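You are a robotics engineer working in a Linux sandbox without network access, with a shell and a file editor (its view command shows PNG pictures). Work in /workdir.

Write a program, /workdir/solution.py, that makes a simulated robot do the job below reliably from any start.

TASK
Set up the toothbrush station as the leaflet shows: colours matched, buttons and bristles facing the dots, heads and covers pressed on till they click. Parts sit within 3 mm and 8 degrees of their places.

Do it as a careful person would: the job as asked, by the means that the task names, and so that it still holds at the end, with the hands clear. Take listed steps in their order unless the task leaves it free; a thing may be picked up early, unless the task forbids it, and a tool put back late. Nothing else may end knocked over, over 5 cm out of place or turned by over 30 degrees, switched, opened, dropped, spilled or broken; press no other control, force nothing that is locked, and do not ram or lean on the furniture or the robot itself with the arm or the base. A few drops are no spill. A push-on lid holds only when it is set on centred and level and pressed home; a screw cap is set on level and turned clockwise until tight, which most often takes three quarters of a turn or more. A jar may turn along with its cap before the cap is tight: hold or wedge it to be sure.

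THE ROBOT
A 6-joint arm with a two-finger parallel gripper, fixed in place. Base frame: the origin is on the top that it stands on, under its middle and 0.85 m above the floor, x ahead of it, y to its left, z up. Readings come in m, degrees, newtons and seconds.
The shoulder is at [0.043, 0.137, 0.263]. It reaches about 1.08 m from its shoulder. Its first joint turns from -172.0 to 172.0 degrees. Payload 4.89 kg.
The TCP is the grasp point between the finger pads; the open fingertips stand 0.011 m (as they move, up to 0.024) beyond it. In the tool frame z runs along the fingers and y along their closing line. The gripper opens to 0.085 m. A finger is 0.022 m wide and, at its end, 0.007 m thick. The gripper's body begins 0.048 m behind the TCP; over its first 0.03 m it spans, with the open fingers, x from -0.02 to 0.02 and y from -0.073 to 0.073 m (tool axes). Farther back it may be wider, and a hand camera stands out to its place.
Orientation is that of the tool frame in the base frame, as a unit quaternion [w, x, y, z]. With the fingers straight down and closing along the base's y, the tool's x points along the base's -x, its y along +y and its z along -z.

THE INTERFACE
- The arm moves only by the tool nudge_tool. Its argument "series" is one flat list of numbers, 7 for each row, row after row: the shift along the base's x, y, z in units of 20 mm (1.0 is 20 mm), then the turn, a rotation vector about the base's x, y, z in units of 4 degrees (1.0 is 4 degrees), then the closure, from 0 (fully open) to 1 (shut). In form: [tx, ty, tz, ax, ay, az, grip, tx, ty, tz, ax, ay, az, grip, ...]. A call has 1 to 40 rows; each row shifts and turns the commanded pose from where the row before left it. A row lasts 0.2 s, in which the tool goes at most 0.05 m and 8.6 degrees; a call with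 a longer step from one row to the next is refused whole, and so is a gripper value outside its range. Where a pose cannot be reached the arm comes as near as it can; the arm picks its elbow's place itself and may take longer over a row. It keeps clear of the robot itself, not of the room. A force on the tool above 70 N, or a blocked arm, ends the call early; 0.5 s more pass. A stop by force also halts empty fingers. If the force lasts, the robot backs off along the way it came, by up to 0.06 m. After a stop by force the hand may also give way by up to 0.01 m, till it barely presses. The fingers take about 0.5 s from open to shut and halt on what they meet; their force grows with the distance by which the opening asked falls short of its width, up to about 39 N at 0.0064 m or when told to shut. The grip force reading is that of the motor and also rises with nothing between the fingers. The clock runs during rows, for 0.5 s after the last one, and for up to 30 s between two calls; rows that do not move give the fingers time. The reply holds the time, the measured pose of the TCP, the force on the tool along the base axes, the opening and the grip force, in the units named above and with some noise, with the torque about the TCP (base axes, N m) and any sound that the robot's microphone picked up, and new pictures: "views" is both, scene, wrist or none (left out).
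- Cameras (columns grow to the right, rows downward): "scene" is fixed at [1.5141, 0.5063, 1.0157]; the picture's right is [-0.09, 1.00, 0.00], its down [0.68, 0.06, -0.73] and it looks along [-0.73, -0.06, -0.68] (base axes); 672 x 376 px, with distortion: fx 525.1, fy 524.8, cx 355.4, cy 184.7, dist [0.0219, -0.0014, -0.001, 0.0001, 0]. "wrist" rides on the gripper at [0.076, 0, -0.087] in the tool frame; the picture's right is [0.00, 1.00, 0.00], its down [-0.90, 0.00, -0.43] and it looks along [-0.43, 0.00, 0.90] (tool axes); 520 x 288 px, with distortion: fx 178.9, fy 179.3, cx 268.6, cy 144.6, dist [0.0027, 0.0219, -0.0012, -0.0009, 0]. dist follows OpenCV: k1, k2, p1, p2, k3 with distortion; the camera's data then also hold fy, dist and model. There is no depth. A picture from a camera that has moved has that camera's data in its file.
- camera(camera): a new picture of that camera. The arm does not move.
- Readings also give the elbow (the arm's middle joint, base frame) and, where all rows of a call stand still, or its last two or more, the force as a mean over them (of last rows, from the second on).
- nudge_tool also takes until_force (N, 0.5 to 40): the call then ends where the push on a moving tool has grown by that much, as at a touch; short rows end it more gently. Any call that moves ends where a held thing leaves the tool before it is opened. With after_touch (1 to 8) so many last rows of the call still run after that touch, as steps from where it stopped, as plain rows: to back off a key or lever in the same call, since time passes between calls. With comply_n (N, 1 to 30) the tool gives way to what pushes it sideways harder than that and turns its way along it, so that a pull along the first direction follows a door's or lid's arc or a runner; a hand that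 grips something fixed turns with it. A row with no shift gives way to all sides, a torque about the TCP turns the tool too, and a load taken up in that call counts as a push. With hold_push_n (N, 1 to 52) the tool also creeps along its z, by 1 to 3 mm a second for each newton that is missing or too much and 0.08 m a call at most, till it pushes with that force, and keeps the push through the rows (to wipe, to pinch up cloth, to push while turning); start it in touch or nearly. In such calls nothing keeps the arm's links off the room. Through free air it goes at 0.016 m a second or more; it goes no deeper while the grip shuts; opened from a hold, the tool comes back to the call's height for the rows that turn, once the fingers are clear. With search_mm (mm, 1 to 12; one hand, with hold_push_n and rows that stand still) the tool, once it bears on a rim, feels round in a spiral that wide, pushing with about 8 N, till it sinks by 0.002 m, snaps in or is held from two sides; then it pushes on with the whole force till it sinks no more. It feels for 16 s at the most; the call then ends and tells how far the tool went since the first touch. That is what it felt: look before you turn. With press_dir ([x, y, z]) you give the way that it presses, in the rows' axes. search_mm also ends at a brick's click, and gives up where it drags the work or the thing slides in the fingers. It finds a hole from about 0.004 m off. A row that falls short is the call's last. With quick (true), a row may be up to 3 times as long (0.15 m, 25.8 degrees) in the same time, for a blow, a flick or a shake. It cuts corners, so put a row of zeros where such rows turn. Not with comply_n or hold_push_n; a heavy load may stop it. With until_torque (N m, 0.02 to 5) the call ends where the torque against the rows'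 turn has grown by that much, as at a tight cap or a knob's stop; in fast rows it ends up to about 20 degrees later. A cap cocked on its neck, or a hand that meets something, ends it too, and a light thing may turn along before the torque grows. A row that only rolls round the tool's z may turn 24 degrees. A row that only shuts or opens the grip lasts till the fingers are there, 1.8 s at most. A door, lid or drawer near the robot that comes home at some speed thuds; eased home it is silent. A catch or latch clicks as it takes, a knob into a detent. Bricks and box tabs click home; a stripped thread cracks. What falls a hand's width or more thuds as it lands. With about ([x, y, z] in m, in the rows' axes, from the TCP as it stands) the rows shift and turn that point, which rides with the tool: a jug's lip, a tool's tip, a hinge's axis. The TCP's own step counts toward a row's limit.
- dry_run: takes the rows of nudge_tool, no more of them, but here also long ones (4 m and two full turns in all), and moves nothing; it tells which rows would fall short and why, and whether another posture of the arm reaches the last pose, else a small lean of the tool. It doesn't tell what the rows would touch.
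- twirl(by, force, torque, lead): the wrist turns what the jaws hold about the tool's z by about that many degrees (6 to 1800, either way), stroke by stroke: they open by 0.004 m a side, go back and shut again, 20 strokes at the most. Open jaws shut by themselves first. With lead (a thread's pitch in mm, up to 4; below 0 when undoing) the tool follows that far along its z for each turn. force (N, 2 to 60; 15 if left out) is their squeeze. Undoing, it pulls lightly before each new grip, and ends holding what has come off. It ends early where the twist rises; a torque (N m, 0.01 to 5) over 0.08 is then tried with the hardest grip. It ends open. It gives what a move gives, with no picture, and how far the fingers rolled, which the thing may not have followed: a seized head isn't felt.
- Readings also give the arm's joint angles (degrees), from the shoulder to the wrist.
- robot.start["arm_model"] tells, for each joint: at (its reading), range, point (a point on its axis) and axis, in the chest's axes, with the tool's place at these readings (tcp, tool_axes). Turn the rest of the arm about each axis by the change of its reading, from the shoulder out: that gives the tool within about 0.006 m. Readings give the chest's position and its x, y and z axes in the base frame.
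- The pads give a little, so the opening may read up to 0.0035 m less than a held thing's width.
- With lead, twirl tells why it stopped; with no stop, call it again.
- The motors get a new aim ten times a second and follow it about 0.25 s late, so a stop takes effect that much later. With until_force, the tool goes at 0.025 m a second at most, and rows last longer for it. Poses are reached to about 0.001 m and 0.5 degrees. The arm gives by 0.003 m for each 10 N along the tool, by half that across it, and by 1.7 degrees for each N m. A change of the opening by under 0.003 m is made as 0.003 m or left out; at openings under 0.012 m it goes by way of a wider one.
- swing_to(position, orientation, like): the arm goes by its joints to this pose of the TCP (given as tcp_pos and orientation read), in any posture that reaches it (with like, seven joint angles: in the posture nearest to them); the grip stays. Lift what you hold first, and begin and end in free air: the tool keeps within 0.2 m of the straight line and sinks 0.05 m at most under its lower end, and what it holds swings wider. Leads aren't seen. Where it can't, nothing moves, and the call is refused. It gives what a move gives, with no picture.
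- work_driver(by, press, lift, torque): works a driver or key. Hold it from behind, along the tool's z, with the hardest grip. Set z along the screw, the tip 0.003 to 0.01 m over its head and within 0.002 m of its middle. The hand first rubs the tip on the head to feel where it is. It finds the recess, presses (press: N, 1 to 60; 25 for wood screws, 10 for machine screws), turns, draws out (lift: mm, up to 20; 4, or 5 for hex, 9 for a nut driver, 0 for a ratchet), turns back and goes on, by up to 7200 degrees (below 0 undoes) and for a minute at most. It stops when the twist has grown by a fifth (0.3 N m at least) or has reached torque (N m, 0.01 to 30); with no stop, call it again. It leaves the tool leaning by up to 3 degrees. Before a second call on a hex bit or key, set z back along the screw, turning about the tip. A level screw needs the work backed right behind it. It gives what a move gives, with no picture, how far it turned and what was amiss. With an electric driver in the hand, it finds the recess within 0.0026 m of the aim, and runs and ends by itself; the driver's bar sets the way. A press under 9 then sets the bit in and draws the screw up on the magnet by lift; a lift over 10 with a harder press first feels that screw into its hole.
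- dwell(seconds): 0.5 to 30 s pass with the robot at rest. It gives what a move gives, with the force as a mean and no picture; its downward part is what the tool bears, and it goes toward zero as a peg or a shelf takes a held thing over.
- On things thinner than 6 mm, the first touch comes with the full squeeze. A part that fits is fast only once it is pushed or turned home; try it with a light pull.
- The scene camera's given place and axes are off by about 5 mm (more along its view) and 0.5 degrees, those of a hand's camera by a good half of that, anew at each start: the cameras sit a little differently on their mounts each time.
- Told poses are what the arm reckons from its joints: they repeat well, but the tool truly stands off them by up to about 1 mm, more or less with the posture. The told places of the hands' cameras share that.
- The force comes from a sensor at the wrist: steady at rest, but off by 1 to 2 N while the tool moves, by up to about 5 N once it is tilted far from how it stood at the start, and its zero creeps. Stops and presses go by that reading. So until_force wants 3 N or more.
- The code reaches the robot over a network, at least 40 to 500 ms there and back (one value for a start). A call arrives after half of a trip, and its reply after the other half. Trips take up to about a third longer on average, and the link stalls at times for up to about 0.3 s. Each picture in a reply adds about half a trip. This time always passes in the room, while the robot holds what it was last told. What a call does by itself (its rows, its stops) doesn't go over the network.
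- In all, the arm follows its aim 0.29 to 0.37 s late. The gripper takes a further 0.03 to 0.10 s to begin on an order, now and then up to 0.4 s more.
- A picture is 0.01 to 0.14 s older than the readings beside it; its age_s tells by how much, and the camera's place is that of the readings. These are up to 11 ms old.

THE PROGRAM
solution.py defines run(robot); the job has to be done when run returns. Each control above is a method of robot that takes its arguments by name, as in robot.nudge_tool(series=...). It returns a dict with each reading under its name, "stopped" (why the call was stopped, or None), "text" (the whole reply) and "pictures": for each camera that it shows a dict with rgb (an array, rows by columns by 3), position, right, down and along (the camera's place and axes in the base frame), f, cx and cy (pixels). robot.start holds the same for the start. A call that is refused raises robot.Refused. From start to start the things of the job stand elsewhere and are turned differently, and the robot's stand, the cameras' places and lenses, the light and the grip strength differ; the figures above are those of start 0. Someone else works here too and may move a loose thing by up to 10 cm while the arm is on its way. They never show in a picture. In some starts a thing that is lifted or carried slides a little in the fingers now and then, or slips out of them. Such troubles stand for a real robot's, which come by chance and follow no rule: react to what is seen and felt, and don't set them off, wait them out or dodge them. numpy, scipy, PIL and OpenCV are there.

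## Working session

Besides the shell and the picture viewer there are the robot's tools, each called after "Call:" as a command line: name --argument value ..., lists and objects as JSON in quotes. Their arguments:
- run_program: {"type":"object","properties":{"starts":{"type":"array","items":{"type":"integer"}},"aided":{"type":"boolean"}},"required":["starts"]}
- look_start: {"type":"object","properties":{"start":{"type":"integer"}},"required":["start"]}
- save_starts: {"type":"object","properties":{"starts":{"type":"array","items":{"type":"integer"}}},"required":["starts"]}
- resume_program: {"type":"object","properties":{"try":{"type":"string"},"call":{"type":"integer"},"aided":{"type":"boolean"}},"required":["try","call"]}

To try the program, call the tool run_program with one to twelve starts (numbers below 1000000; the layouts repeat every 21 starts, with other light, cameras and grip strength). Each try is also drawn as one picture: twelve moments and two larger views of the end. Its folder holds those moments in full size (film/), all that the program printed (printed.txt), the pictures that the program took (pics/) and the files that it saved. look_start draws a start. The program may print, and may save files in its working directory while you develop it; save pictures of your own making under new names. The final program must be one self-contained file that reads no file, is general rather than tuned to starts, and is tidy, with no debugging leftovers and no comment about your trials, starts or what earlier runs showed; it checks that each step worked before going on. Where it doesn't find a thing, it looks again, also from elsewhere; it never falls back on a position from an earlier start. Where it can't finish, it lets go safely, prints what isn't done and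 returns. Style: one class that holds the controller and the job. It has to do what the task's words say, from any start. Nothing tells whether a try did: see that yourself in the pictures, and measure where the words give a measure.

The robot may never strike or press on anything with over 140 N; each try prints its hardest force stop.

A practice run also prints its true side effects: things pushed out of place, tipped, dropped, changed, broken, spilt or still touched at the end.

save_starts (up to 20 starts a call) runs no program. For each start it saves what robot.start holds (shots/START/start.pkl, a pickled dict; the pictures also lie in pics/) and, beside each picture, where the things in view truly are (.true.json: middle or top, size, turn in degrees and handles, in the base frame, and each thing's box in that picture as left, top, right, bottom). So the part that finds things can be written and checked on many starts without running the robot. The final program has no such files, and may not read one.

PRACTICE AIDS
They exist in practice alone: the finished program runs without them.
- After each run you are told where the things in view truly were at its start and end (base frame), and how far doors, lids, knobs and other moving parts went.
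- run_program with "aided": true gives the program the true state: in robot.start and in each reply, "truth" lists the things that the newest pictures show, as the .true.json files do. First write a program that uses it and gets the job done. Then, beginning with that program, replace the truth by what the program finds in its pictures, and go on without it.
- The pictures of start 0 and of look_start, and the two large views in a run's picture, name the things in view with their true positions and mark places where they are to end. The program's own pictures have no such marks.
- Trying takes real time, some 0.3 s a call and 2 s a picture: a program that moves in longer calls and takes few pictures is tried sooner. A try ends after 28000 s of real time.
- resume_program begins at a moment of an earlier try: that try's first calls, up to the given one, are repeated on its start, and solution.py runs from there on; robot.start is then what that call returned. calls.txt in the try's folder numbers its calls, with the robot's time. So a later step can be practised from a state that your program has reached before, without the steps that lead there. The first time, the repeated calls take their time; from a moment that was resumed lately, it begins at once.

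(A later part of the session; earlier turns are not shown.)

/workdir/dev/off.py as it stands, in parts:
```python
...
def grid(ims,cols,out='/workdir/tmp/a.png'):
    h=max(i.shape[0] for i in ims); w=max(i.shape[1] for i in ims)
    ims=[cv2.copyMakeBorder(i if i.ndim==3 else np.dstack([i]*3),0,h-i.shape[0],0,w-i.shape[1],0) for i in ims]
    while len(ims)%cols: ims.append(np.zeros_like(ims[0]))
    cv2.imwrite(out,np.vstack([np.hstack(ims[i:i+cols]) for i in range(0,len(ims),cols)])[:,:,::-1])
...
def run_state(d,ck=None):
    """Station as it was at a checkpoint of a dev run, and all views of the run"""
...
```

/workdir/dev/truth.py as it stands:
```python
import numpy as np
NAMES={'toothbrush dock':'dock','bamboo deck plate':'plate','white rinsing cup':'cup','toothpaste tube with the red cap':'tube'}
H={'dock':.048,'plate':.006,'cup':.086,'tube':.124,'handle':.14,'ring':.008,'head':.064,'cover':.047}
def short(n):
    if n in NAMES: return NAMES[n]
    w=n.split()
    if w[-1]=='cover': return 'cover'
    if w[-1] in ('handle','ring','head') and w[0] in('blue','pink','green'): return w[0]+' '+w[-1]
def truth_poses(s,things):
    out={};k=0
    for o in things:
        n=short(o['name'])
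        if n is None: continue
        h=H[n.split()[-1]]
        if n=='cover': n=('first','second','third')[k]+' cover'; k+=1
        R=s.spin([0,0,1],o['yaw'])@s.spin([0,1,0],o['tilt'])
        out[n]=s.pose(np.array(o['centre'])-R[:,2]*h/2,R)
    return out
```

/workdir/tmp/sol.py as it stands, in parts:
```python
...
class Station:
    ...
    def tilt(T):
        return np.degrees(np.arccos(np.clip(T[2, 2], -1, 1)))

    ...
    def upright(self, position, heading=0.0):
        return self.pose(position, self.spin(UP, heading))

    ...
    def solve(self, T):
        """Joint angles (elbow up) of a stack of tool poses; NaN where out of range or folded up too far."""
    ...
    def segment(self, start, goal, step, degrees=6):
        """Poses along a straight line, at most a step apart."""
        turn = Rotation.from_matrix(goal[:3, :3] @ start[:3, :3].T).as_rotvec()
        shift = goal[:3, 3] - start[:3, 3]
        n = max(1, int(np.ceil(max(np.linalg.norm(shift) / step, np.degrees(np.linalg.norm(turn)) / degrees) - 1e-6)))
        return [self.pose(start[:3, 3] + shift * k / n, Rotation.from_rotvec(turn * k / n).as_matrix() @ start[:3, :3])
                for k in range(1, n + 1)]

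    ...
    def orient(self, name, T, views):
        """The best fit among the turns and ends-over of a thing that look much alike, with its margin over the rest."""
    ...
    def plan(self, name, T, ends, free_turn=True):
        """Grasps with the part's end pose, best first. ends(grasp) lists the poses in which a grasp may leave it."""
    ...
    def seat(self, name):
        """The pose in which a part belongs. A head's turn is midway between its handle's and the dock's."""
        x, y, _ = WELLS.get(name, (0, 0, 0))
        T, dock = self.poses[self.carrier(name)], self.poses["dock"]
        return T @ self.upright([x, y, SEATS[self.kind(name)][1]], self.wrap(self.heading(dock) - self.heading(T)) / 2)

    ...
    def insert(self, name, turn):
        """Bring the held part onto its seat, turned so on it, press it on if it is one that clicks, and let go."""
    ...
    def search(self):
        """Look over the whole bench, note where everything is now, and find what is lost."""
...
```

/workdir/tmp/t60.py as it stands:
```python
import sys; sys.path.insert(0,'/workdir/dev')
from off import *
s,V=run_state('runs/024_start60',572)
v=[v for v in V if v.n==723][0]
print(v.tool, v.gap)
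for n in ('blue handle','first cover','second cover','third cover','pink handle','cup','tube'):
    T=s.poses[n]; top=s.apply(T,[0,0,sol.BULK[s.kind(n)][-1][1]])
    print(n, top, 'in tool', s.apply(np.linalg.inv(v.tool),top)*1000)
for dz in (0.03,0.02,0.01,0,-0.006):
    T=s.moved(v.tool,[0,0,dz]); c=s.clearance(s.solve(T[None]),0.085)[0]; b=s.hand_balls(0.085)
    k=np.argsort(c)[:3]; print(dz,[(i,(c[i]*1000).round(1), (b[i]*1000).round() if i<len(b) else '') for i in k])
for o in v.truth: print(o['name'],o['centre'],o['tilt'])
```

```bash
cd /workdir && cat >> tmp/t60.py <<'E'
ims=[]
for n in (705,706,723,725,726):
    w=[v for v in V if v.n==n]
    if w: ims.append(cv2.resize(w[0].rgb,None,fx=1.6,fy=1.6,interpolation=cv2.INTER_CUBIC)); print(n)
grid(ims[:4],2)
E
python tmp/t60.py | tail -5; sed -n 718,724p runs/024_start60/calls.txt | cut -c1-1200
```

```text
green brush head [0.619, -0.032, 0.166] 0
clear head cover [0.619, -0.032, 0.182] 0
706
723
726
718 1727.1 s nudge_tool
719 1730.0 s nudge_tool
720 1731.5 s nudge_tool
721 1736.4 s nudge_tool
722 1738.4 s nudge_tool
723 1738.6 s camera
724 1741.6 s nudge_tool
```

View /workdir/tmp/a.png

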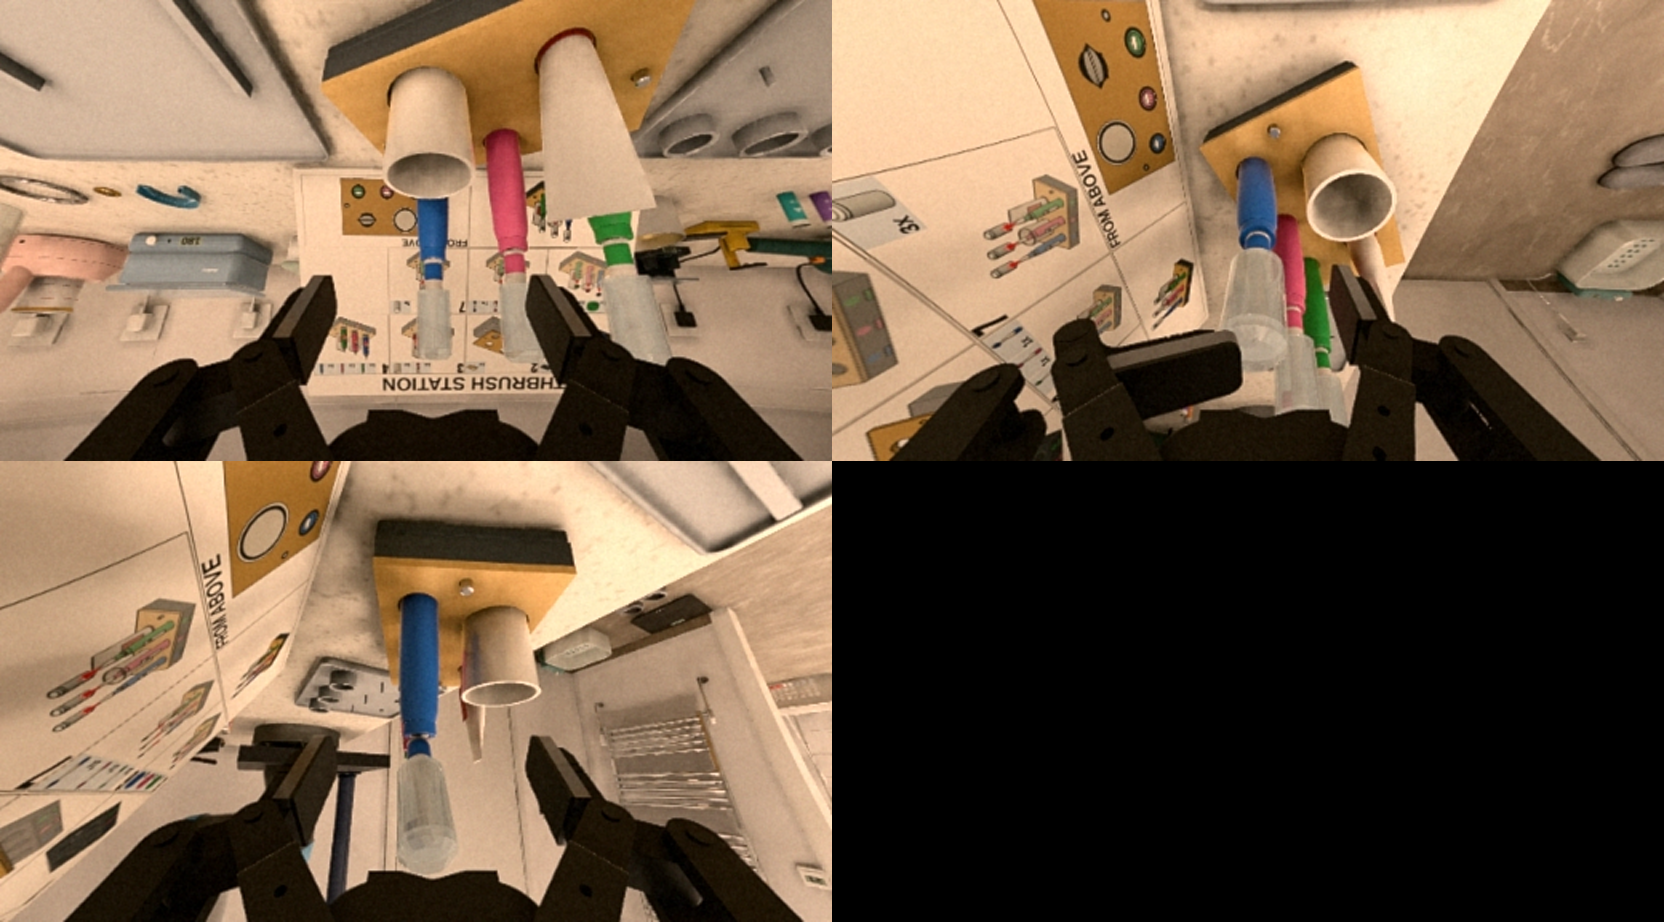

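```bash
cd /workdir && grep -E "^(70[3-9]|71[0-5])\b" runs/024_start60/calls.log | cut -c1-200; grep -c ADRIFT runs/02[14]_*/dev.log; grep ADRIFT runs/02[14]_*/dev.log | cut -c1-120
```

```text
703 1676.4 36  [0.7216, 0.0071, 0.1791] F [0.6, -1.3, -0.5] [0.52, -1.05, -0.74] g 0.0852 0.0  
704 cam
705 1682.1 22  [0.7344, -0.0832, 0.1794] F [-0.5, -1.6, -1.8] [-0.61, -1.66, -1.85] g 0.0852 0.0  
706 cam
707 1684.6 2  [0.7344, -0.0832, 0.1793] F [-0.6, -1.7, -1.9] [-0.72, -1.58, -1.65] g 0.04 0.1  
708 1690.5 24  [0.722, 0.0356, 0.2663] F [0.1, -0.7, -0.5] [0.31, -0.91, -0.52] g 0.04 0.0  
709 1692.7 7  [0.7247, 0.0296, 0.2428] F [0.3, -0.6, -0.3] [0.3, -0.63, -0.39] g 0.04 0.0  
710 1694.6 6  [0.7246, 0.0291, 0.2426] F [0.2, -0.3, -0.5] [0.35, -0.6, -0.45] g 0.04 0.0  
711 1697.4 10 {'until_force': 6} [0.7289, 0.0217, 0.2083] F [0.0, -0.9, -0.3] [0.03, -0.75, -0.37] g 0.04 0.0  
712 1698.7 2  [0.7289, 0.0217, 0.2085] F [-0.2, -0.9, 0.3] [0.04, -0.72, 0.04] g 0.0252 41.9  
713 1707.4 40  [0.7318, 0.0377, 0.2086] F [-0.4, -6.1, 1.6]  g 0.0256 41.6  
714 1712.2 20  [0.7346, 0.0609, 0.2079] F [-0.4, -10.3, 0.6] [-0.83, -10.54, 0.43] g 0.026 41.8  
715 1714.8 2  [0.7343, 0.0588, 0.2085] F [0.8, -0.8, -0.4] [0.61, -1.2, -0.4] g 0.0396 0.2  
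runs/021_start22/dev.log:0
runs/021_start26/dev.log:0
runs/021_start32/dev.log:0
runs/021_start35/dev.log:0
runs/021_start36/dev.log:0
runs/021_start37/dev.log:0
runs/021_start38/dev.log:0
runs/021_start39/dev.log:0
runs/021_start40/dev.log:0
runs/021_start41/dev.log:0
runs/021_start46/dev.log:0
runs/021_start49/dev.log:0
runs/024_start43/dev.log:0
runs/024_start45/dev.log:0
runs/024_start47/dev.log:0
runs/024_start51/dev.log:0
runs/024_start53/dev.log:0
runs/024_start54/dev.log:0
runs/024_start56/dev.log:0
runs/024_start57/dev.log:0
runs/024_start60/dev.log:3
runs/024_start62/dev.log:0
runs/024_start67/dev.log:0
runs/024_start70/dev.log:0
runs/024_start60/dev.log:[57 155s] ADRIFT [-2.   2.3 -0.8]
runs/024_start60/dev.log:[721 1736s] ADRIFT [ 3.3  1.1 14.7]
runs/024_start60/dev.log:[724 1742s] ADRIFT [ -4.2  -1.4 -14.3]
```

```bash
cd /workdir && awk '$0 ~ / (3[89]|4[0-9])\.[0-9] / && $1>577 && $1<716' runs/024_start60/calls.log | cut -c1-220; grep -E "MOVED" runs/024_start60/dev.log | head -5; echo; awk '$0 ~ / (3[89]|4[0-9])\.[0-9] / && $1>537' runs/024_start54/calls.log | cut -c1-220; awk '$0 ~ / (3[89]|4[0-9])\.[0-9] / && $1>506' runs/024_start62/calls.log | cut -c1-220
```

```text
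584 1317.5 2  [0.7307, 0.0141, 0.2126] F [-0.4, -0.7, 0.3] [-0.42, -0.54, 0.16] g 0.0256 42.1  
585 1326.3 40  [0.7311, 0.0145, 0.2126] F [0.1, -0.7, -0.5]  g 0.0256 41.7  
586 1333.6 33  [0.7306, 0.0145, 0.2127] F [-0.1, -0.9, 0.0] [-0.16, -0.94, -0.3] g 0.0256 41.6  
599 1364.5 2  [0.7319, 0.0159, 0.2098] F [-0.2, -0.9, 0.1] [-0.5, -0.97, 0.27] g 0.0256 41.6  
600 1373.3 40  [0.7319, 0.0161, 0.21] F [-0.2, -0.7, -0.5] [-0.33, -1.05, -0.36] g 0.0256 41.8  
614 1407.2 2  [0.729, 0.0145, 0.2119] F [-0.3, -0.8, 0.3] [-0.1, -0.68, 0.08] g 0.0252 41.6  
615 1415.9 40  [0.7292, 0.0152, 0.2117] F [-0.1, -0.4, -0.5]  g 0.0252 41.6  
616 1423.2 33  [0.7296, 0.0149, 0.2117] F [-0.4, -0.9, -0.8] [-0.08, -1.1, -0.46] g 0.0252 42.1  
631 1460.0 2  [0.7319, 0.0148, 0.2104] F [-0.4, -1.2, 0.2] [-0.4, -1.0, 0.21] g 0.0256 42.2  
632 1468.8 40  [0.7316, 0.015, 0.2104] F [-0.2, -0.8, -0.7]  g 0.0256 42.3  
633 1473.3 19  [0.7319, 0.0148, 0.2104] F [-0.8, -0.7, 2.2] [-0.66, -0.93, 2.36] g 0.0256 42.0  
647 1504.9 2  [0.7308, 0.0145, 0.2119] F [-0.2, -1.2, 0.2] [-0.1, -0.9, 0.25] g 0.0252 42.4  
648 1513.6 40  [0.7311, 0.0143, 0.212] F [-0.4, -1.0, 2.0]  g 0.0252 41.8  
649 1519.2 24  [0.7307, 0.0142, 0.212] F [0.0, -1.0, -0.2] [0.25, -1.0, 0.67] g 0.0252 42.2  
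663 1551.2 2  [0.7325, 0.0169, 0.211] F [-0.7, -0.6, 0.3] [-0.75, -0.83, 0.33] g 0.0252 41.9  
664 1559.9 40  [0.733, 0.0129, 0.2112] F [-0.8, -1.4, -0.8]  g 0.0252 42.1  
665 1562.8 11  [0.7334, 0.0122, 0.2111] F [-0.6, -1.2, -0.6] [-0.68, -1.18, -0.74] g 0.0252 42.3  
679 1594.3 2  [0.7275, 0.0125, 0.2108] F [0.5, -0.8, -0.7] [0.38, -0.86, -0.71] g 0.0256 41.6  
680 1603.1 40  [0.7315, 0.017, 0.2108] F [-0.1, -1.1, -0.3]  g 0.0256 41.9  
681 1611.4 38  [0.735, 0.0203, 0.2104] F [-0.9, -1.1, 0.0] [-1.05, -1.24, -0.12] g 0.0256 41.6  
696 1648.5 2  [0.7306, 0.0164, 0.2112] F [-0.3, -1.2, 0.3] [-0.19, -1.18, 0.4] g 0.0252 42.2  
697 1657.3 40  [0.7309, 0.0163, 0.2113] F [-0.4, -1.2, -0.5]  g 0.0252 42.0  
698 1662.0 20  [0.7311, 0.0163, 0.2113] F [-0.3, -1.0, -0.5] [-0.25, -1.17, -0.03] g 0.0252 41.1  
712 1698.7 2  [0.7289, 0.0217, 0.2085] F [-0.2, -0.9, 0.3] [0.04, -0.72, 0.04] g 0.0252 41.9  
713 1707.4 40  [0.7318, 0.0377, 0.2086] F [-0.4, -6.1, 1.6]  g 0.0256 41.6  
714 1712.2 20  [0.7346, 0.0609, 0.2079] F [-0.4, -10.3, 0.6] [-0.83, -10.54, 0.43] g 0.026 41.8  
[73 187s] !!! MOVED cover2 [986.  48.  19.] -> [986.  42.  19.] -95.0 90
[723 1738s] !!! MOVED dock [687. -41.  24.] -> [690. -34.  24.] -152.0 0
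[723 1738s] !!! MOVED plate [688. -41.  37.] -> [690. -33.  37.] -152.0 0
[723 1738s] !!! MOVED blue handle [729.  15.  84.] -> [734.  23.  84.] -121.0 6
[723 1738s] !!! MOVED blue ring [730.  15. 130.] -> [739.  21. 130.] 51.0 6

542 1290.5 2  [0.653, 0.0129, 0.2047] F [-0.8, -0.8, 0.1] [-0.68, -0.9, 0.07] g 0.0252 43.3  
543 1292.5 5  [0.6531, 0.013, 0.2047] F [-0.9, -0.7, 2.7] [-1.01, -0.74, 2.72] g 0.0252 42.5  
512 1120.0 2  [0.6865, 0.017, 0.2039] F [-0.4, -0.1, 1.3] [-0.31, -0.21, 1.24] g 0.0257 43.8  
513 1121.7 5  [0.6864, 0.0171, 0.2039] F [-0.7, 0.0, 1.2] [-0.67, 0.03, 1.11] g 0.0257 43.7  
```

```bash
cd /workdir && cat > tmp/t61.py <<'E'
import sys; sys.path.insert(0,'/workdir/dev')
from off import *
s,V=run_state('runs/024_start60',572)
print(s.robot.start['arm_model']['range']); print(s.limits)
for n in (704,706,723,726):
    v=[v for v in V if v.n==n][0]; print(n,s.solve(v.tool[None]))
vs=[v for v in V if v.n in (704,706)]
for v in vs: v.maps={}
s.round=8
f=s.orient('blue handle',s.poses['blue handle'],vs); print(f.pose,s.tilt(f.pose))
s.poses['blue handle']=f.pose; s.poses['first cover']=s.seat('first cover'); T=s.poses['first cover']; end=T@s.upright([0,0,0],114.2)
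for g,_ in s.plan('first cover',T,lambda g:[end] if g.pitch<=20 else [],False)[:4]:
    a,b=T@g.pose,end@g.pose; print(a[:3,3],b[:3,3],g.pitch); print(s.solve(np.array([a]+s.segment(a,b,1,30))))
E
python tmp/t61.py
```

```text
[[-170.0, 170.0], [-95.0, 112.0], [0.0, 0.0], [2.0, 164.0], [-66.0, 273.0], [-170.0, 170.0], [-175.0, 175.0]]
[[-167.   167. ]
 [ -26.   120. ]
 [  12.   158.3]
 [ -63.   270. ]
 [  22.   135. ]
 [-172.   172. ]]
704 [[-15.9057  27.4716 100.0088 134.2532  77.0804 -61.4441]]
706 [[ -31.1265   41.0497   77.1152   89.8488   53.6757 -132.0783]]
723 [[ -9.0462  40.082   71.7983  97.5356  92.018  169.4752]]
726 [[  0.2328  69.6402  22.9112  51.8328 111.8179 156.8478]]
[[-0.9299  0.3678 -0.0053  0.7311]
 [-0.3678 -0.9299  0.0017  0.0166]
 [-0.0043  0.0035  1.      0.0141]
 [ 0.      0.      0.      1.    ]] 0.31908737446436075
[0.73   0.0169 0.2052] [0.73   0.0169 0.2052] 0.0
[[-10.078   29.6349  88.6523 118.6038  90.04    27.4063]
 [-10.078   29.6349  88.6523 118.6038  90.04    -1.1437]
 [-10.078   29.6349  88.6523 118.6038  90.04   -29.6937]
 [-10.078   29.6349  88.6523 118.6038  90.04   -58.2437]
 [-10.078   29.6349  88.6523 118.6038  90.04   -86.7937]]
[0.73   0.0169 0.2052] [0.73   0.0169 0.2052] 0.0
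[[ -10.078    29.6349   88.6523  118.6038   90.04     12.4063]
 [ -10.078    29.6349   88.6523  118.6038   90.04    -16.1437]
 [ -10.078    29.6349   88.6523  118.6038   90.04    -44.6937]
 [ -10.078    29.6349   88.6523  118.6038   90.04    -73.2437]
 [ -10.078    29.6349   88.6523  118.6038   90.04   -101.7937]]
[0.73   0.0169 0.2052] [0.73   0.0169 0.2052] 0.0
[[-10.078   29.6349  88.6523 118.6038  90.04    42.4063]
 [-10.078   29.6349  88.6523 118.6038  90.04    13.8563]
 [-10.078   29.6349  88.6523 118.6038  90.04   -14.6937]
 [-10.078   29.6349  88.6523 118.6038  90.04   -43.2437]
 [-10.078   29.6349  88.6523 118.6038  90.04   -71.7937]]
[0.73   0.0169 0.2052] [0.73   0.0169 0.2052] 0.0
[[-10.078   29.6349  88.6523 118.6038  90.04    57.4063]
 [-10.078   29.6349  88.6523 118.6038  90.04    28.8563]
 [-10.078   29.6349  88.6523 118.6038  90.04     0.3063]
 [-10.078   29.6349  88.6523 118.6038  90.04   -28.2437]
 [-10.078   29.6349  88.6523 118.6038  90.04   -56.7937]]
```

```bash
cd /workdir; python - <<'E'
import glob,re
for d in sorted(glob.glob('/workdir/runs/02[14]_*')+glob.glob('/workdir/runs/019_*')):
    out=[]
    for l in open(d+'/dev.log'):
        m=re.search(r'load (.*?) kept err\[(.*?)\]',l)
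        if m and '(old)' not in l.split('|')[0]:
            e=[float(x) for x in m.group(2).split()]
            if max(map(abs,e))>5: out.append(l.split('|')[0].strip()[:90])
        if 'slipped' in l: out.append(l.strip()[:70])
    if out: print(d[-11:]); print('   '+'\n   '.join(out[:9]))
E
```

```text
019_start14
   [447 1082s] load green head kept err[8.4 5.9 0.4] y45 t1/1
   [449 1089s] load green head kept err[ 3.1 -9.2 -0.3] y44 t1/1
   [487 1201s] load green head kept err[-11.9   0.1  -0.5] y-1 t88/89
   [490 1216s] load green head kept err[ 0.2  0.3 11.7] y-16 t0/0
019_start20
   [465 1060s] load pink head kept err[ 5.9 -5.6  0.7] y-4 t0/0
   [467 1065s] load pink head kept err[5.8 6.3 0.4] y-4 t0/0
019_start28
   [188 452s] load pink handle kept err[-0.3  0.1 15.7] y-1 t0/1
   [190 459s] load pink handle kept err[ 0.8 -0.8 16. ] y-1 t0/1
   [243 542s] SETBACK the pink handle slipped out []
021_start35
   [603 1572s] load green head kept err[-0.1 -0.8  9.7] y0 t0/2
   [654 1665s] load green head kept err[-0.3 -0.5  9.1] y1 t1/3
   [706 1759s] load green head kept err[ 0.2 -0.3  9.8] y0 t0/2
   [753 1839s] load green head kept err[ 1.1 -0.3  9.2] y-0 t0/2
021_start39
   [219 577s] SETBACK the pink handle slipped out []
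024_start47
   [260 599s] load green handle kept err[ 0.1 -0.4 13.3] y0 t0/1
   [262 606s] load green handle kept err[-0.2 -1.  12.7] y1 t0/2
   [314 681s] load green handle kept err[-0.3 -1.6 13.3] y1 t0/1
   [365 753s] load green handle kept err[ 1.8 -2.4 16. ] y3 t0/3
   [369 760s] load green handle kept err[ 2.3 -1.3 16.3] y4 t0/3
   [398 819s] SETBACK the green handle slipped out []
```

```bash
cd /workdir && grep -vE "gone\?|examine (blue|pink|cup|tube|first|second|third|rack|tray)" runs/021_start35/dev.log | awk '{gsub(/\[/,"",$1); if ($1+0>=590 && $1+0<=900) print}' | cut -c1-150 | awk '!/touch/ || (c++%5==0)' | head -70; echo ....; awk '{gsub(/\[/,"",$1); if ($1+0>=180 && $1+0<=300) print}' runs/019_start28/dev.log | cut -c1-140 | awk '!/touch/ || (c++%5==0)' | head -40
```

```text
591 1541s] locate green head 3 share 0.81 n333 margin 0.34 err[-0.6 0.1 0.2] y-0 t1/0
591 1541s] take green head 9.5 0.015 (0.014, 0, False)
595 1553s] examine green head 4 share 0.80 n462 err[-0.5 0.1 0.2] y-0 t1/0
601 1565s] load green head kept err[0.1 0.4 0.4] y-0 t1/0 | fit err[-0.2 0.2 0.3] y0 t1/0 share 0.69 n112
601 1565s] gap 0.0132 46.8
603 1572s] load green head kept err[-0.1 -0.8 9.7] y0 t0/2 | fit err[0.8 1.7 9.3] y-0 t2/2 share 0.23 n117
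605 1577s] touch green head 22.8
620 1601s] touch green head 23.3
635 1624s] touch green head 23.3
652 1657s] examine green handle 2 share 0.98 n161 err[-0.4 0.3 -0.1] y3 t0/0
654 1665s] load green head kept err[-0.3 -0.5 9.1] y1 t1/3 | fit err[0.4 1.9 8.8] y-0 t2/3 share 0.32 n117
660 1677s] touch green head 23.1
675 1700s] touch green head 23.4
690 1724s] touch green head 23.3
704 1752s] examine green handle 2 share 0.80 n159 err[-0.1 0.5 -0.1] y1 t0/0
706 1759s] load green head kept err[ 0.2 -0.3 9.8] y0 t0/2 | fit err[1. 2.1 9.5] y-0 t2/2 share 0.28 n117
714 1773s] touch green head 23.4
729 1797s] touch green head 23.2
744 1820s] touch green head 23.2
751 1832s] SETBACK the green head does not go into its place []
753 1839s] load green head kept err[ 1.1 -0.3 9.2] y-0 t0/2 | fit err[-1.4 -0.9 8.9] y-0 t2/2 share 0.25 n117
760 1854s] search set()
773 1891s] examine green handle 2 share 0.75 n239 err[-0.8 -0.8 -0.1] y1 t1/0
780 1916s] locate green head 3 share 0.80 n316 margin 0.38 err[-0.6 -0.7 0. ] y-0 t1/0
780 1916s] take green head 9.5 0.015 (0.014, 0, False)
783 1924s] examine green head 4 share 0.74 n446 err[-0.6 -0.7 0.4] y0 t1/0
790 1939s] load green head kept err[-0.6 0.5 -0.2] y0 t1/0 | fit err[-0.2 0.2 -0.3] y-1 t1/0 share 0.62 n114
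790 1939s] gap 0.0132 46.1
793 1952s] load green head kept err[0.9 0.2 0.6] y0 t0/1 | fit err[ 0.5 -0.5 0.5] y-0 t1/1 share 0.61 n116
797 1962s] push 42 ['heard: snap'] z158.3 [-3.16, 0.27, 25.84]
798 1966s] push 2 ['heard: snap'] z158.3 [-0.8, -0.06, 6.29]
801 1972s] == ck install first cover
811 2002s] locate first cover 2 share 0.62 n140 margin 0.07 err[ 0.1 0.2 -3.6] t178/0
811 2002s] SETBACK the hand can't get at the first cover ['heard: snap']
813 2010s] search set()
830 2060s] locate first cover 2 share 0.69 n140 margin 0.12 err[ 0.4 0.1 -3.4] t178/0
830 2060s] SETBACK the hand can't get at the first cover ['heard: snap']
832 2069s] search set()
849 2118s] locate first cover 2 share 0.71 n136 margin 0.09 err[ 1. -1.2 -6.2] t175/0
849 2118s] SETBACK the hand can't get at the first cover ['heard: snap']
851 2127s] search set()
868 2174s] locate first cover 2 share 0.74 n136 margin 0.25 err[ 1.1 -1.2 -6.6] t175/0
868 2174s] SETBACK the hand can't get at the first cover ['heard: snap']
870 2183s] search set()
887 2230s] locate first cover 2 share 0.71 n136 margin 0.21 err[ 1. -1.2 -6.4] t175/0
887 2230s] SETBACK the hand can't get at the first cover ['heard: snap']
889 2238s] search set()
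....
181 439s] examine pink handle 3 share 0.92 n344 err[-0.1 -1. -0.1] y0 t0/0
188 452s] load pink handle kept err[-0.3 0.1 15.7] y-1 t0/1 | fit err[ 1.2 -0.6 15.5] y-1 t3/1 share 0.64 n74
188 452s] gap 0.0207 36.3
190 459s] load pink handle kept err[ 0.8 -0.8 16. ] y-1 t0/1 | fit err[-2. -0.5 15.5] y-1 t6/1 share 0.56 n77
190 459s] examine plate 1 share 0.77 n124 err[ 0.1 -0.3 0.2] y-0 t0/0
193 466s] touch pink handle 14.9
208 484s] touch pink handle 15.0
223 503s] touch pink handle 15.4
241 534s] locate plate 2 share 0.73 n236 margin 0.19 err[-0.7 -1.3 0.3] y0 t0/0
243 542s] SETBACK the pink handle slipped out []
250 558s] locate pink handle 2 share 0.22 n218 margin 0.01 err[ 53.4 -44.9 37.2] y170 t0/92
258 577s] detect pink handle (np.float64(0.96), 186, 'err[ 1. -0.6 1.6] y-165 t95/92')
262 592s] locate pink handle 2 share 0.90 n167 margin 0.05 err[ 0.3 -0.7 0.9] y-3 t92/92
266 604s] locate pink handle 4 share 0.90 n290 margin 0.02 err[ 0.3 -0.7 0.8] y-2 t92/92
266 604s] take pink handle -3.0 0.102 (0.014, 55, True)
269 615s] examine pink handle 5 share 0.91 n386 err[ 0.3 -0.7 0.8] y-3 t92/92
276 628s] load pink handle kept err[ 0.1 -1. 1.3] y-3 t92/91 | fit err[-0.4 -0.9 0.6] y5 t94/91 share 0.61 n46
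276 628s] gap 0.0207 36.7
278 636s] load pink handle kept err[ 0.2 -1.8 -0. ] y6 t0/1 | fit err[-0.1 -1.5 0.1] y6 t2/1 share 0.78 n46
278 636s] examine plate 1 share 0.84 n56 err[-0.1 -0.8 0.3] y0 t0/0
289 660s] locate pink handle 2 share 0.88 n240 margin 0.11 err[-0.1 -0.2 0.1] y-2 t0/0
289 660s] off seat pink handle 1.5mm 8.3deg
289 660s] take pink handle 9.5 0.102 (0.014, 0, False)
292 668s] examine pink handle 3 share 0.90 n341 err[-0.4 -0.7 0. ] y-1 t0/0
298 679s] load pink handle kept err[ 0.4 -0.4 1. ] y-7 t0/0 | fit err[ 0.5 -1.1 0.9] y-7 t0/0 share 0.78 n91
298 679s] gap 0.0239 37.0
300 682s] load pink handle kept err[ 0.3 -0.8 1.4] y-7 t0/0 | fit err[ 0.6 -1.4 1.3] y-7 t0/0 share 0.76 n92
300 682s] examine plate 1 share 0.72 n114 err[ 0.5 -0.7 0.3] y0 t0/0
```

```bash
cd /workdir && awk '{gsub(/\[/,"",$1); if ($1+0>=250 && $1+0<=400) print}' runs/024_start47/dev.log | cut -c1-140 | awk '!/touch/ || (c++%7==0)' | head -50;  echo ....; awk '{gsub(/\[/,"",$1); if ($1+0>=205 && $1+0<=260) print}' runs/021_start39/dev.log | cut -c1-140 | head -24
```

```text
250 577s] locate green handle 2 share 0.97 n251 margin 0.16 err[-0.7 -0.6 -0.1] y0 t0/0
250 577s] take green handle 9.5 0.102 (0.014, 0, False)
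253 587s] examine green handle 3 share 0.97 n352 err[-0.7 -0.7 -0.1] y0 t0/0
260 599s] load green handle kept err[ 0.1 -0.4 13.3] y0 t0/1 | fit err[-0.2 0.1 13.1] y1 t3/1 share 0.66 n77
260 599s] gap 0.0221 40.8
262 606s] load green handle kept err[-0.2 -1. 12.7] y1 t0/2 | fit err[-0.4 -0.3 12.5] y1 t2/2 share 0.50 n76
262 606s] examine plate 1 share 0.69 n121 err[-0. -0.4 0.2] y-0 t0/0
265 612s] touch green handle 12.5
286 638s] touch green handle 12.6
312 674s] locate plate 2 share 0.82 n210 margin 0.23 err[-1.1 -0.2 0.2] y-0 t0/0
314 681s] load green handle kept err[-0.3 -1.6 13.3] y1 t0/1 | fit err[-0.7 -0.7 13. ] y1 t3/1 share 0.56 n75
314 681s] examine plate 1 share 0.66 n117 err[-0.6 -0.4 0.2] y-0 t0/0
316 685s] touch green handle 12.7
337 710s] touch green handle 13.0
363 747s] locate plate 2 share 0.86 n210 margin 0.31 err[-0.7 0.2 0.2] y-0 t0/0
365 753s] load green handle kept err[ 1.8 -2.4 16. ] y3 t0/3 | fit err[ 1.6 -0.4 15.6] y3 t3/3 share 0.26 n74
365 753s] examine plate 1 share 0.66 n115 err[-0.5 -0.2 0.2] y0 t0/0
366 755s] touch green handle 40.9
367 756s] SETBACK the green handle does not go into its place []
369 760s] load green handle kept err[ 2.3 -1.3 16.3] y4 t0/3 | fit err[ 0.8 0.2 15.9] y3 t4/3 share 0.30 n73
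376 772s] search set()
389 800s] locate green handle 2 share 0.87 n256 margin 0.10 err[-0.7 0.2 0.1] y0 t0/0
389 800s] take green handle 9.5 0.102 (0.014, 0, False)
392 808s] examine green handle 3 share 0.89 n359 err[-0.6 0.2 0.1] y0 t0/0
398 819s] SETBACK the green handle slipped out []
....
205 540s] locate blue handle 2 share 0.90 n253 margin 0.14 err[ 0.1 -1.1 -0.4] y-2 t0/0
205 540s] off seat blue handle 0.5mm 0.6deg
205 540s] == ck install pink handle
209 552s] locate pink handle 2 share 0.96 n258 margin 0.19 err[ 0.9 -1.2 -0.1] y-1 t0/0
209 552s] take pink handle 9.5 0.102 (0.014, 0, False)
212 562s] examine pink handle 3 share 0.89 n374 err[ 0.8 -0.8 -0.1] y0 t0/0
219 577s] SETBACK the pink handle slipped out []
222 584s] search set()
235 616s] locate pink handle 2 share 0.87 n252 margin 0.11 err[ 0.4 -1. -0.1] y-0 t0/0
235 616s] take pink handle 9.5 0.102 (0.014, 0, False)
238 628s] examine pink handle 3 share 0.90 n354 err[ 0.4 -0.8 -0.1] y0 t0/0
245 643s] load pink handle kept err[-0.1 -0.2 0.6] y0 t0/1 | fit err[ 0.3 -0.1 0.5] y0 t1/1 share 0.79 n86
245 643s] gap 0.0237 44.6
247 652s] load pink handle kept err[-0.2 0. 0.2] y-0 t0/1 | fit err[ 0.4 -0.2 0.1] y0 t0/1 share 0.86 n90
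247 652s] examine plate 1 share 0.81 n124 err[ 0.5 -0.1 -0.2] y-0 t0/0
250 659s] touch pink handle 18.0
253 664s] touch pink handle 18.6
256 669s] touch pink handle -0.5
```

```bash
cd /workdir && for d in runs/024_*; do echo -n "${d: -7} "; grep VERDICT $d/dev.log | sed 's/.*ttub/ttub/; s/| .rin [0-9.]* //g' | cut -c1-200; done; grep -h "touch" runs/02[14]_*/dev.log | awk '{k=$(NF-1); v=int($NF/2)*2; c[k" "v]++} END{for(i in c) print i, c[i]}' | sort -k1,1 -k2,2n | awk '{a[$1]=a[$1]" "$2":"$3} END{for(k in a) print k, a[k]}'
```

```text
start43 ttub 1.4/1 | bhan 1.3/1 | phan 0.8/-1 | ghan 1.3/2 | bhea 1.3/1 | phea 0.8/0 | ghea 1.3/2 | fcov 1.3 | scov 0.8 | tcov 1.3
start45 ttub 0.9/0 | bhan 0.9/2 | phan 0.5/2 | ghan 0.3/1 | bhea 1.2/0 | phea 1.4/0 | ghea 0.3/1 | fcov 0.9 | scov 0.5 | tcov 1.0
start47 ttub 1.0/-1 | bhan 0.8/-1 | phan 1.3/1 | ghan 1012.0/125 t91!! | brin 180.1!! | prin 355.1!! | grin 347.3!! | bhea 308.0/13!! | phea 302.2/13!! | ghea 297.5/13!! | fcov 259.7!! | scov 235.7!! | tcov 2
start51 ttub 2.0/0 | bhan 0.6/2 | phan 1.8/-1 | ghan 1.3/0 | bhea 0.6/0 | phea 1.8/-1 | ghea 1.3/-1 | fcov 0.6 | scov 1.4 | tcov 1.3
start53 ttub 1.1/0 | bhan 1.5/3 | phan 0.6/1 | ghan 1.0/1 | bhea 1.5/2 | phea 0.6/1 | ghea 1.0/-1 | fcov 1.5 | scov 0.6 | tcov 1.0
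start54 ttub 0.6/4 | bhan 1.0/2 | phan 0.4/2 | ghan 1.0/4 | bhea 0.5/1 | phea 0.4/3 | ghea 1.0/1 | fcov 1.0 | scov 0.4 | tcov 1.0
start56 ttub 1.0/1 | bhan 1.7/1 | phan 1.0/-2 | ghan 0.8/0 | bhea 0.7/0 | phea 0.5/-3 | ghea 0.8/-2 | fcov 1.7 | scov 1.0 | tcov 0.8
start57 ttub 0.5/1 | bhan 1.3/3 | phan 0.6/2 | ghan 1.3/2 | bhea 2.2/1 | phea 0.6/1 | ghea 1.1/0 | fcov 1.3 | scov 0.6 | tcov 0.2
start60 ttub 0.8/1 | bhan 2.0/77!! | phan 0.9/1 | ghan 1.0/1 | bhea 20.7/80 t41!! | phea 0.9/-1 | ghea 0.1/0 | fcov 30.8 t41!! | scov 0.9 | tcov 1.0
start62 ttub 1.3/1 | bhan 0.7/3 | phan 0.6/2 | ghan 0.9/1 | bhea 0.7/2 | phea 0.6/1 | ghea 0.9/4 | fcov 0.7 | scov 0.6 | tcov 0.5
start67 ttub 0.3/1 | bhan 0.2/1 | phan 0.3/1 | ghan 0.6/1 | bhea 1.2/0 | phea 0.3/1 | ghea 0.5/-1 | fcov 0.2 | scov 0.3 | tcov 0.6
start70 ttub 0.8/1 | bhan 1.7/0 | phan 0.9/0 | ghan 1.1/0 | bhea 1.7/0 | phea 0.9/-1 | ghea 1.1/-1 | fcov 1.7 | scov 0.9 | tcov 1.1
plate  0:21 2:2 8:2 10:2 12:12
ring  0:66
tube  0:25 18:4
cup  0:22 2:1 16:6 18:6 20:1
head  10:5 12:41 14:20 16:1 18:2 22:42
handle  0:69 2:1 12:28 16:7 18:13 20:1 22:5 24:2 28:2 40:1
cover  0:60 2:3 38:27 40:15
```

```bash
cd /workdir && python - <<'E'
import glob,re
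for d in sorted(glob.glob('/workdir/runs/02[14]_*')+glob.glob('/workdir/runs/01[79]_*')):
    seq=[];name=None
    for l in list(open(d+'/dev.log'))+['x']:
        m=re.search(r'\] touch (.*?) (-?[\d.]+|-inf)$',l)
        if m: name=m.group(1); seq.append(m.group(2))
        elif seq:
            if len(seq)>1 and name.split()[-1] in('cup','tube','handle'): print(d[-11:],name,' '.join(seq[:9]), len(seq))
            seq=[]
E
```

```text
017_start13 green handle 17.6 18.5 17.8 -0.4 4
017_start14 cup 18.8 19.3 0.1 3
/017_start2 cup 24.1 25.0 17.4 19.7 18.5 0.4 6
019_start11 cup 17.7 19.5 12.0 3
019_start12 pink handle 17.6 19.7 0.1 3
019_start12 green handle 19.0 19.6 -0.0 3
019_start12 green handle 18.4 19.4 17.1 -0.3 4
019_start14 pink handle 17.2 18.5 -0.7 3
019_start15 cup 17.3 16.7 -0.7 3
019_start15 green handle 18.0 18.6 0.1 3
019_start17 cup 18.1 18.3 19.4 0.2 4
019_start18 green handle 18.2 18.4 17.9 -0.1 4
019_start19 cup 19.8 20.4 1.1 3
019_start19 pink handle 17.8 19.5 18.8 17.5 19.2 -0.1 6
019_start20 cup 18.7 17.9 19.6 0.3 4
019_start28 pink handle 14.9 14.8 14.7 15.1 15.1 15.0 15.2 15.1 15.5 14
/019_start5 cup 18.1 18.9 0.2 3
021_start22 cup 18.1 17.8 17.9 -0.1 4
021_start22 green handle 17.2 17.0 18.2 -0.6 4
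021_start26 cup 17.8 20.9 2.5 3
021_start35 tube 18.3 18.8 -0.7 3
021_start35 pink handle 17.3 18.7 -0.7 3
021_start35 green handle 17.5 -0.2 2
021_start37 green handle 18.0 0.1 2
021_start39 pink handle 18.0 18.6 -0.5 3
021_start39 green handle 25.8 25.6 18.7 0.2 4
021_start49 blue handle 28.4 28.4 22.1 22.5 22.3 22.2 22.1 21.0 2.7 9
021_start49 green handle 19.3 19.1 0.2 3
024_start45 tube 19.6 -0.4 2
024_start45 green handle 18.2 17.8 19.4 0.2 4
024_start47 cup 18.3 17.5 -0.2 3
024_start47 green handle 12.5 12.5 12.7 12.6 12.3 12.5 12.6 12.6 12.5 14
024_start47 green handle 12.7 12.5 12.7 12.8 12.7 12.8 12.6 13.0 12.9 14
024_start53 green handle 17.6 -0.1 2
024_start54 cup 17.8 17.7 0.1 3
024_start54 tube 18.0 0.2 2
024_start54 pink handle 18.5 19.0 -0.1 3
024_start56 cup 18.5 18.7 0.1 3
024_start56 pink handle 17.5 19.3 -0.2 3
024_start60 cup 18.1 18.8 -0.2 3
```

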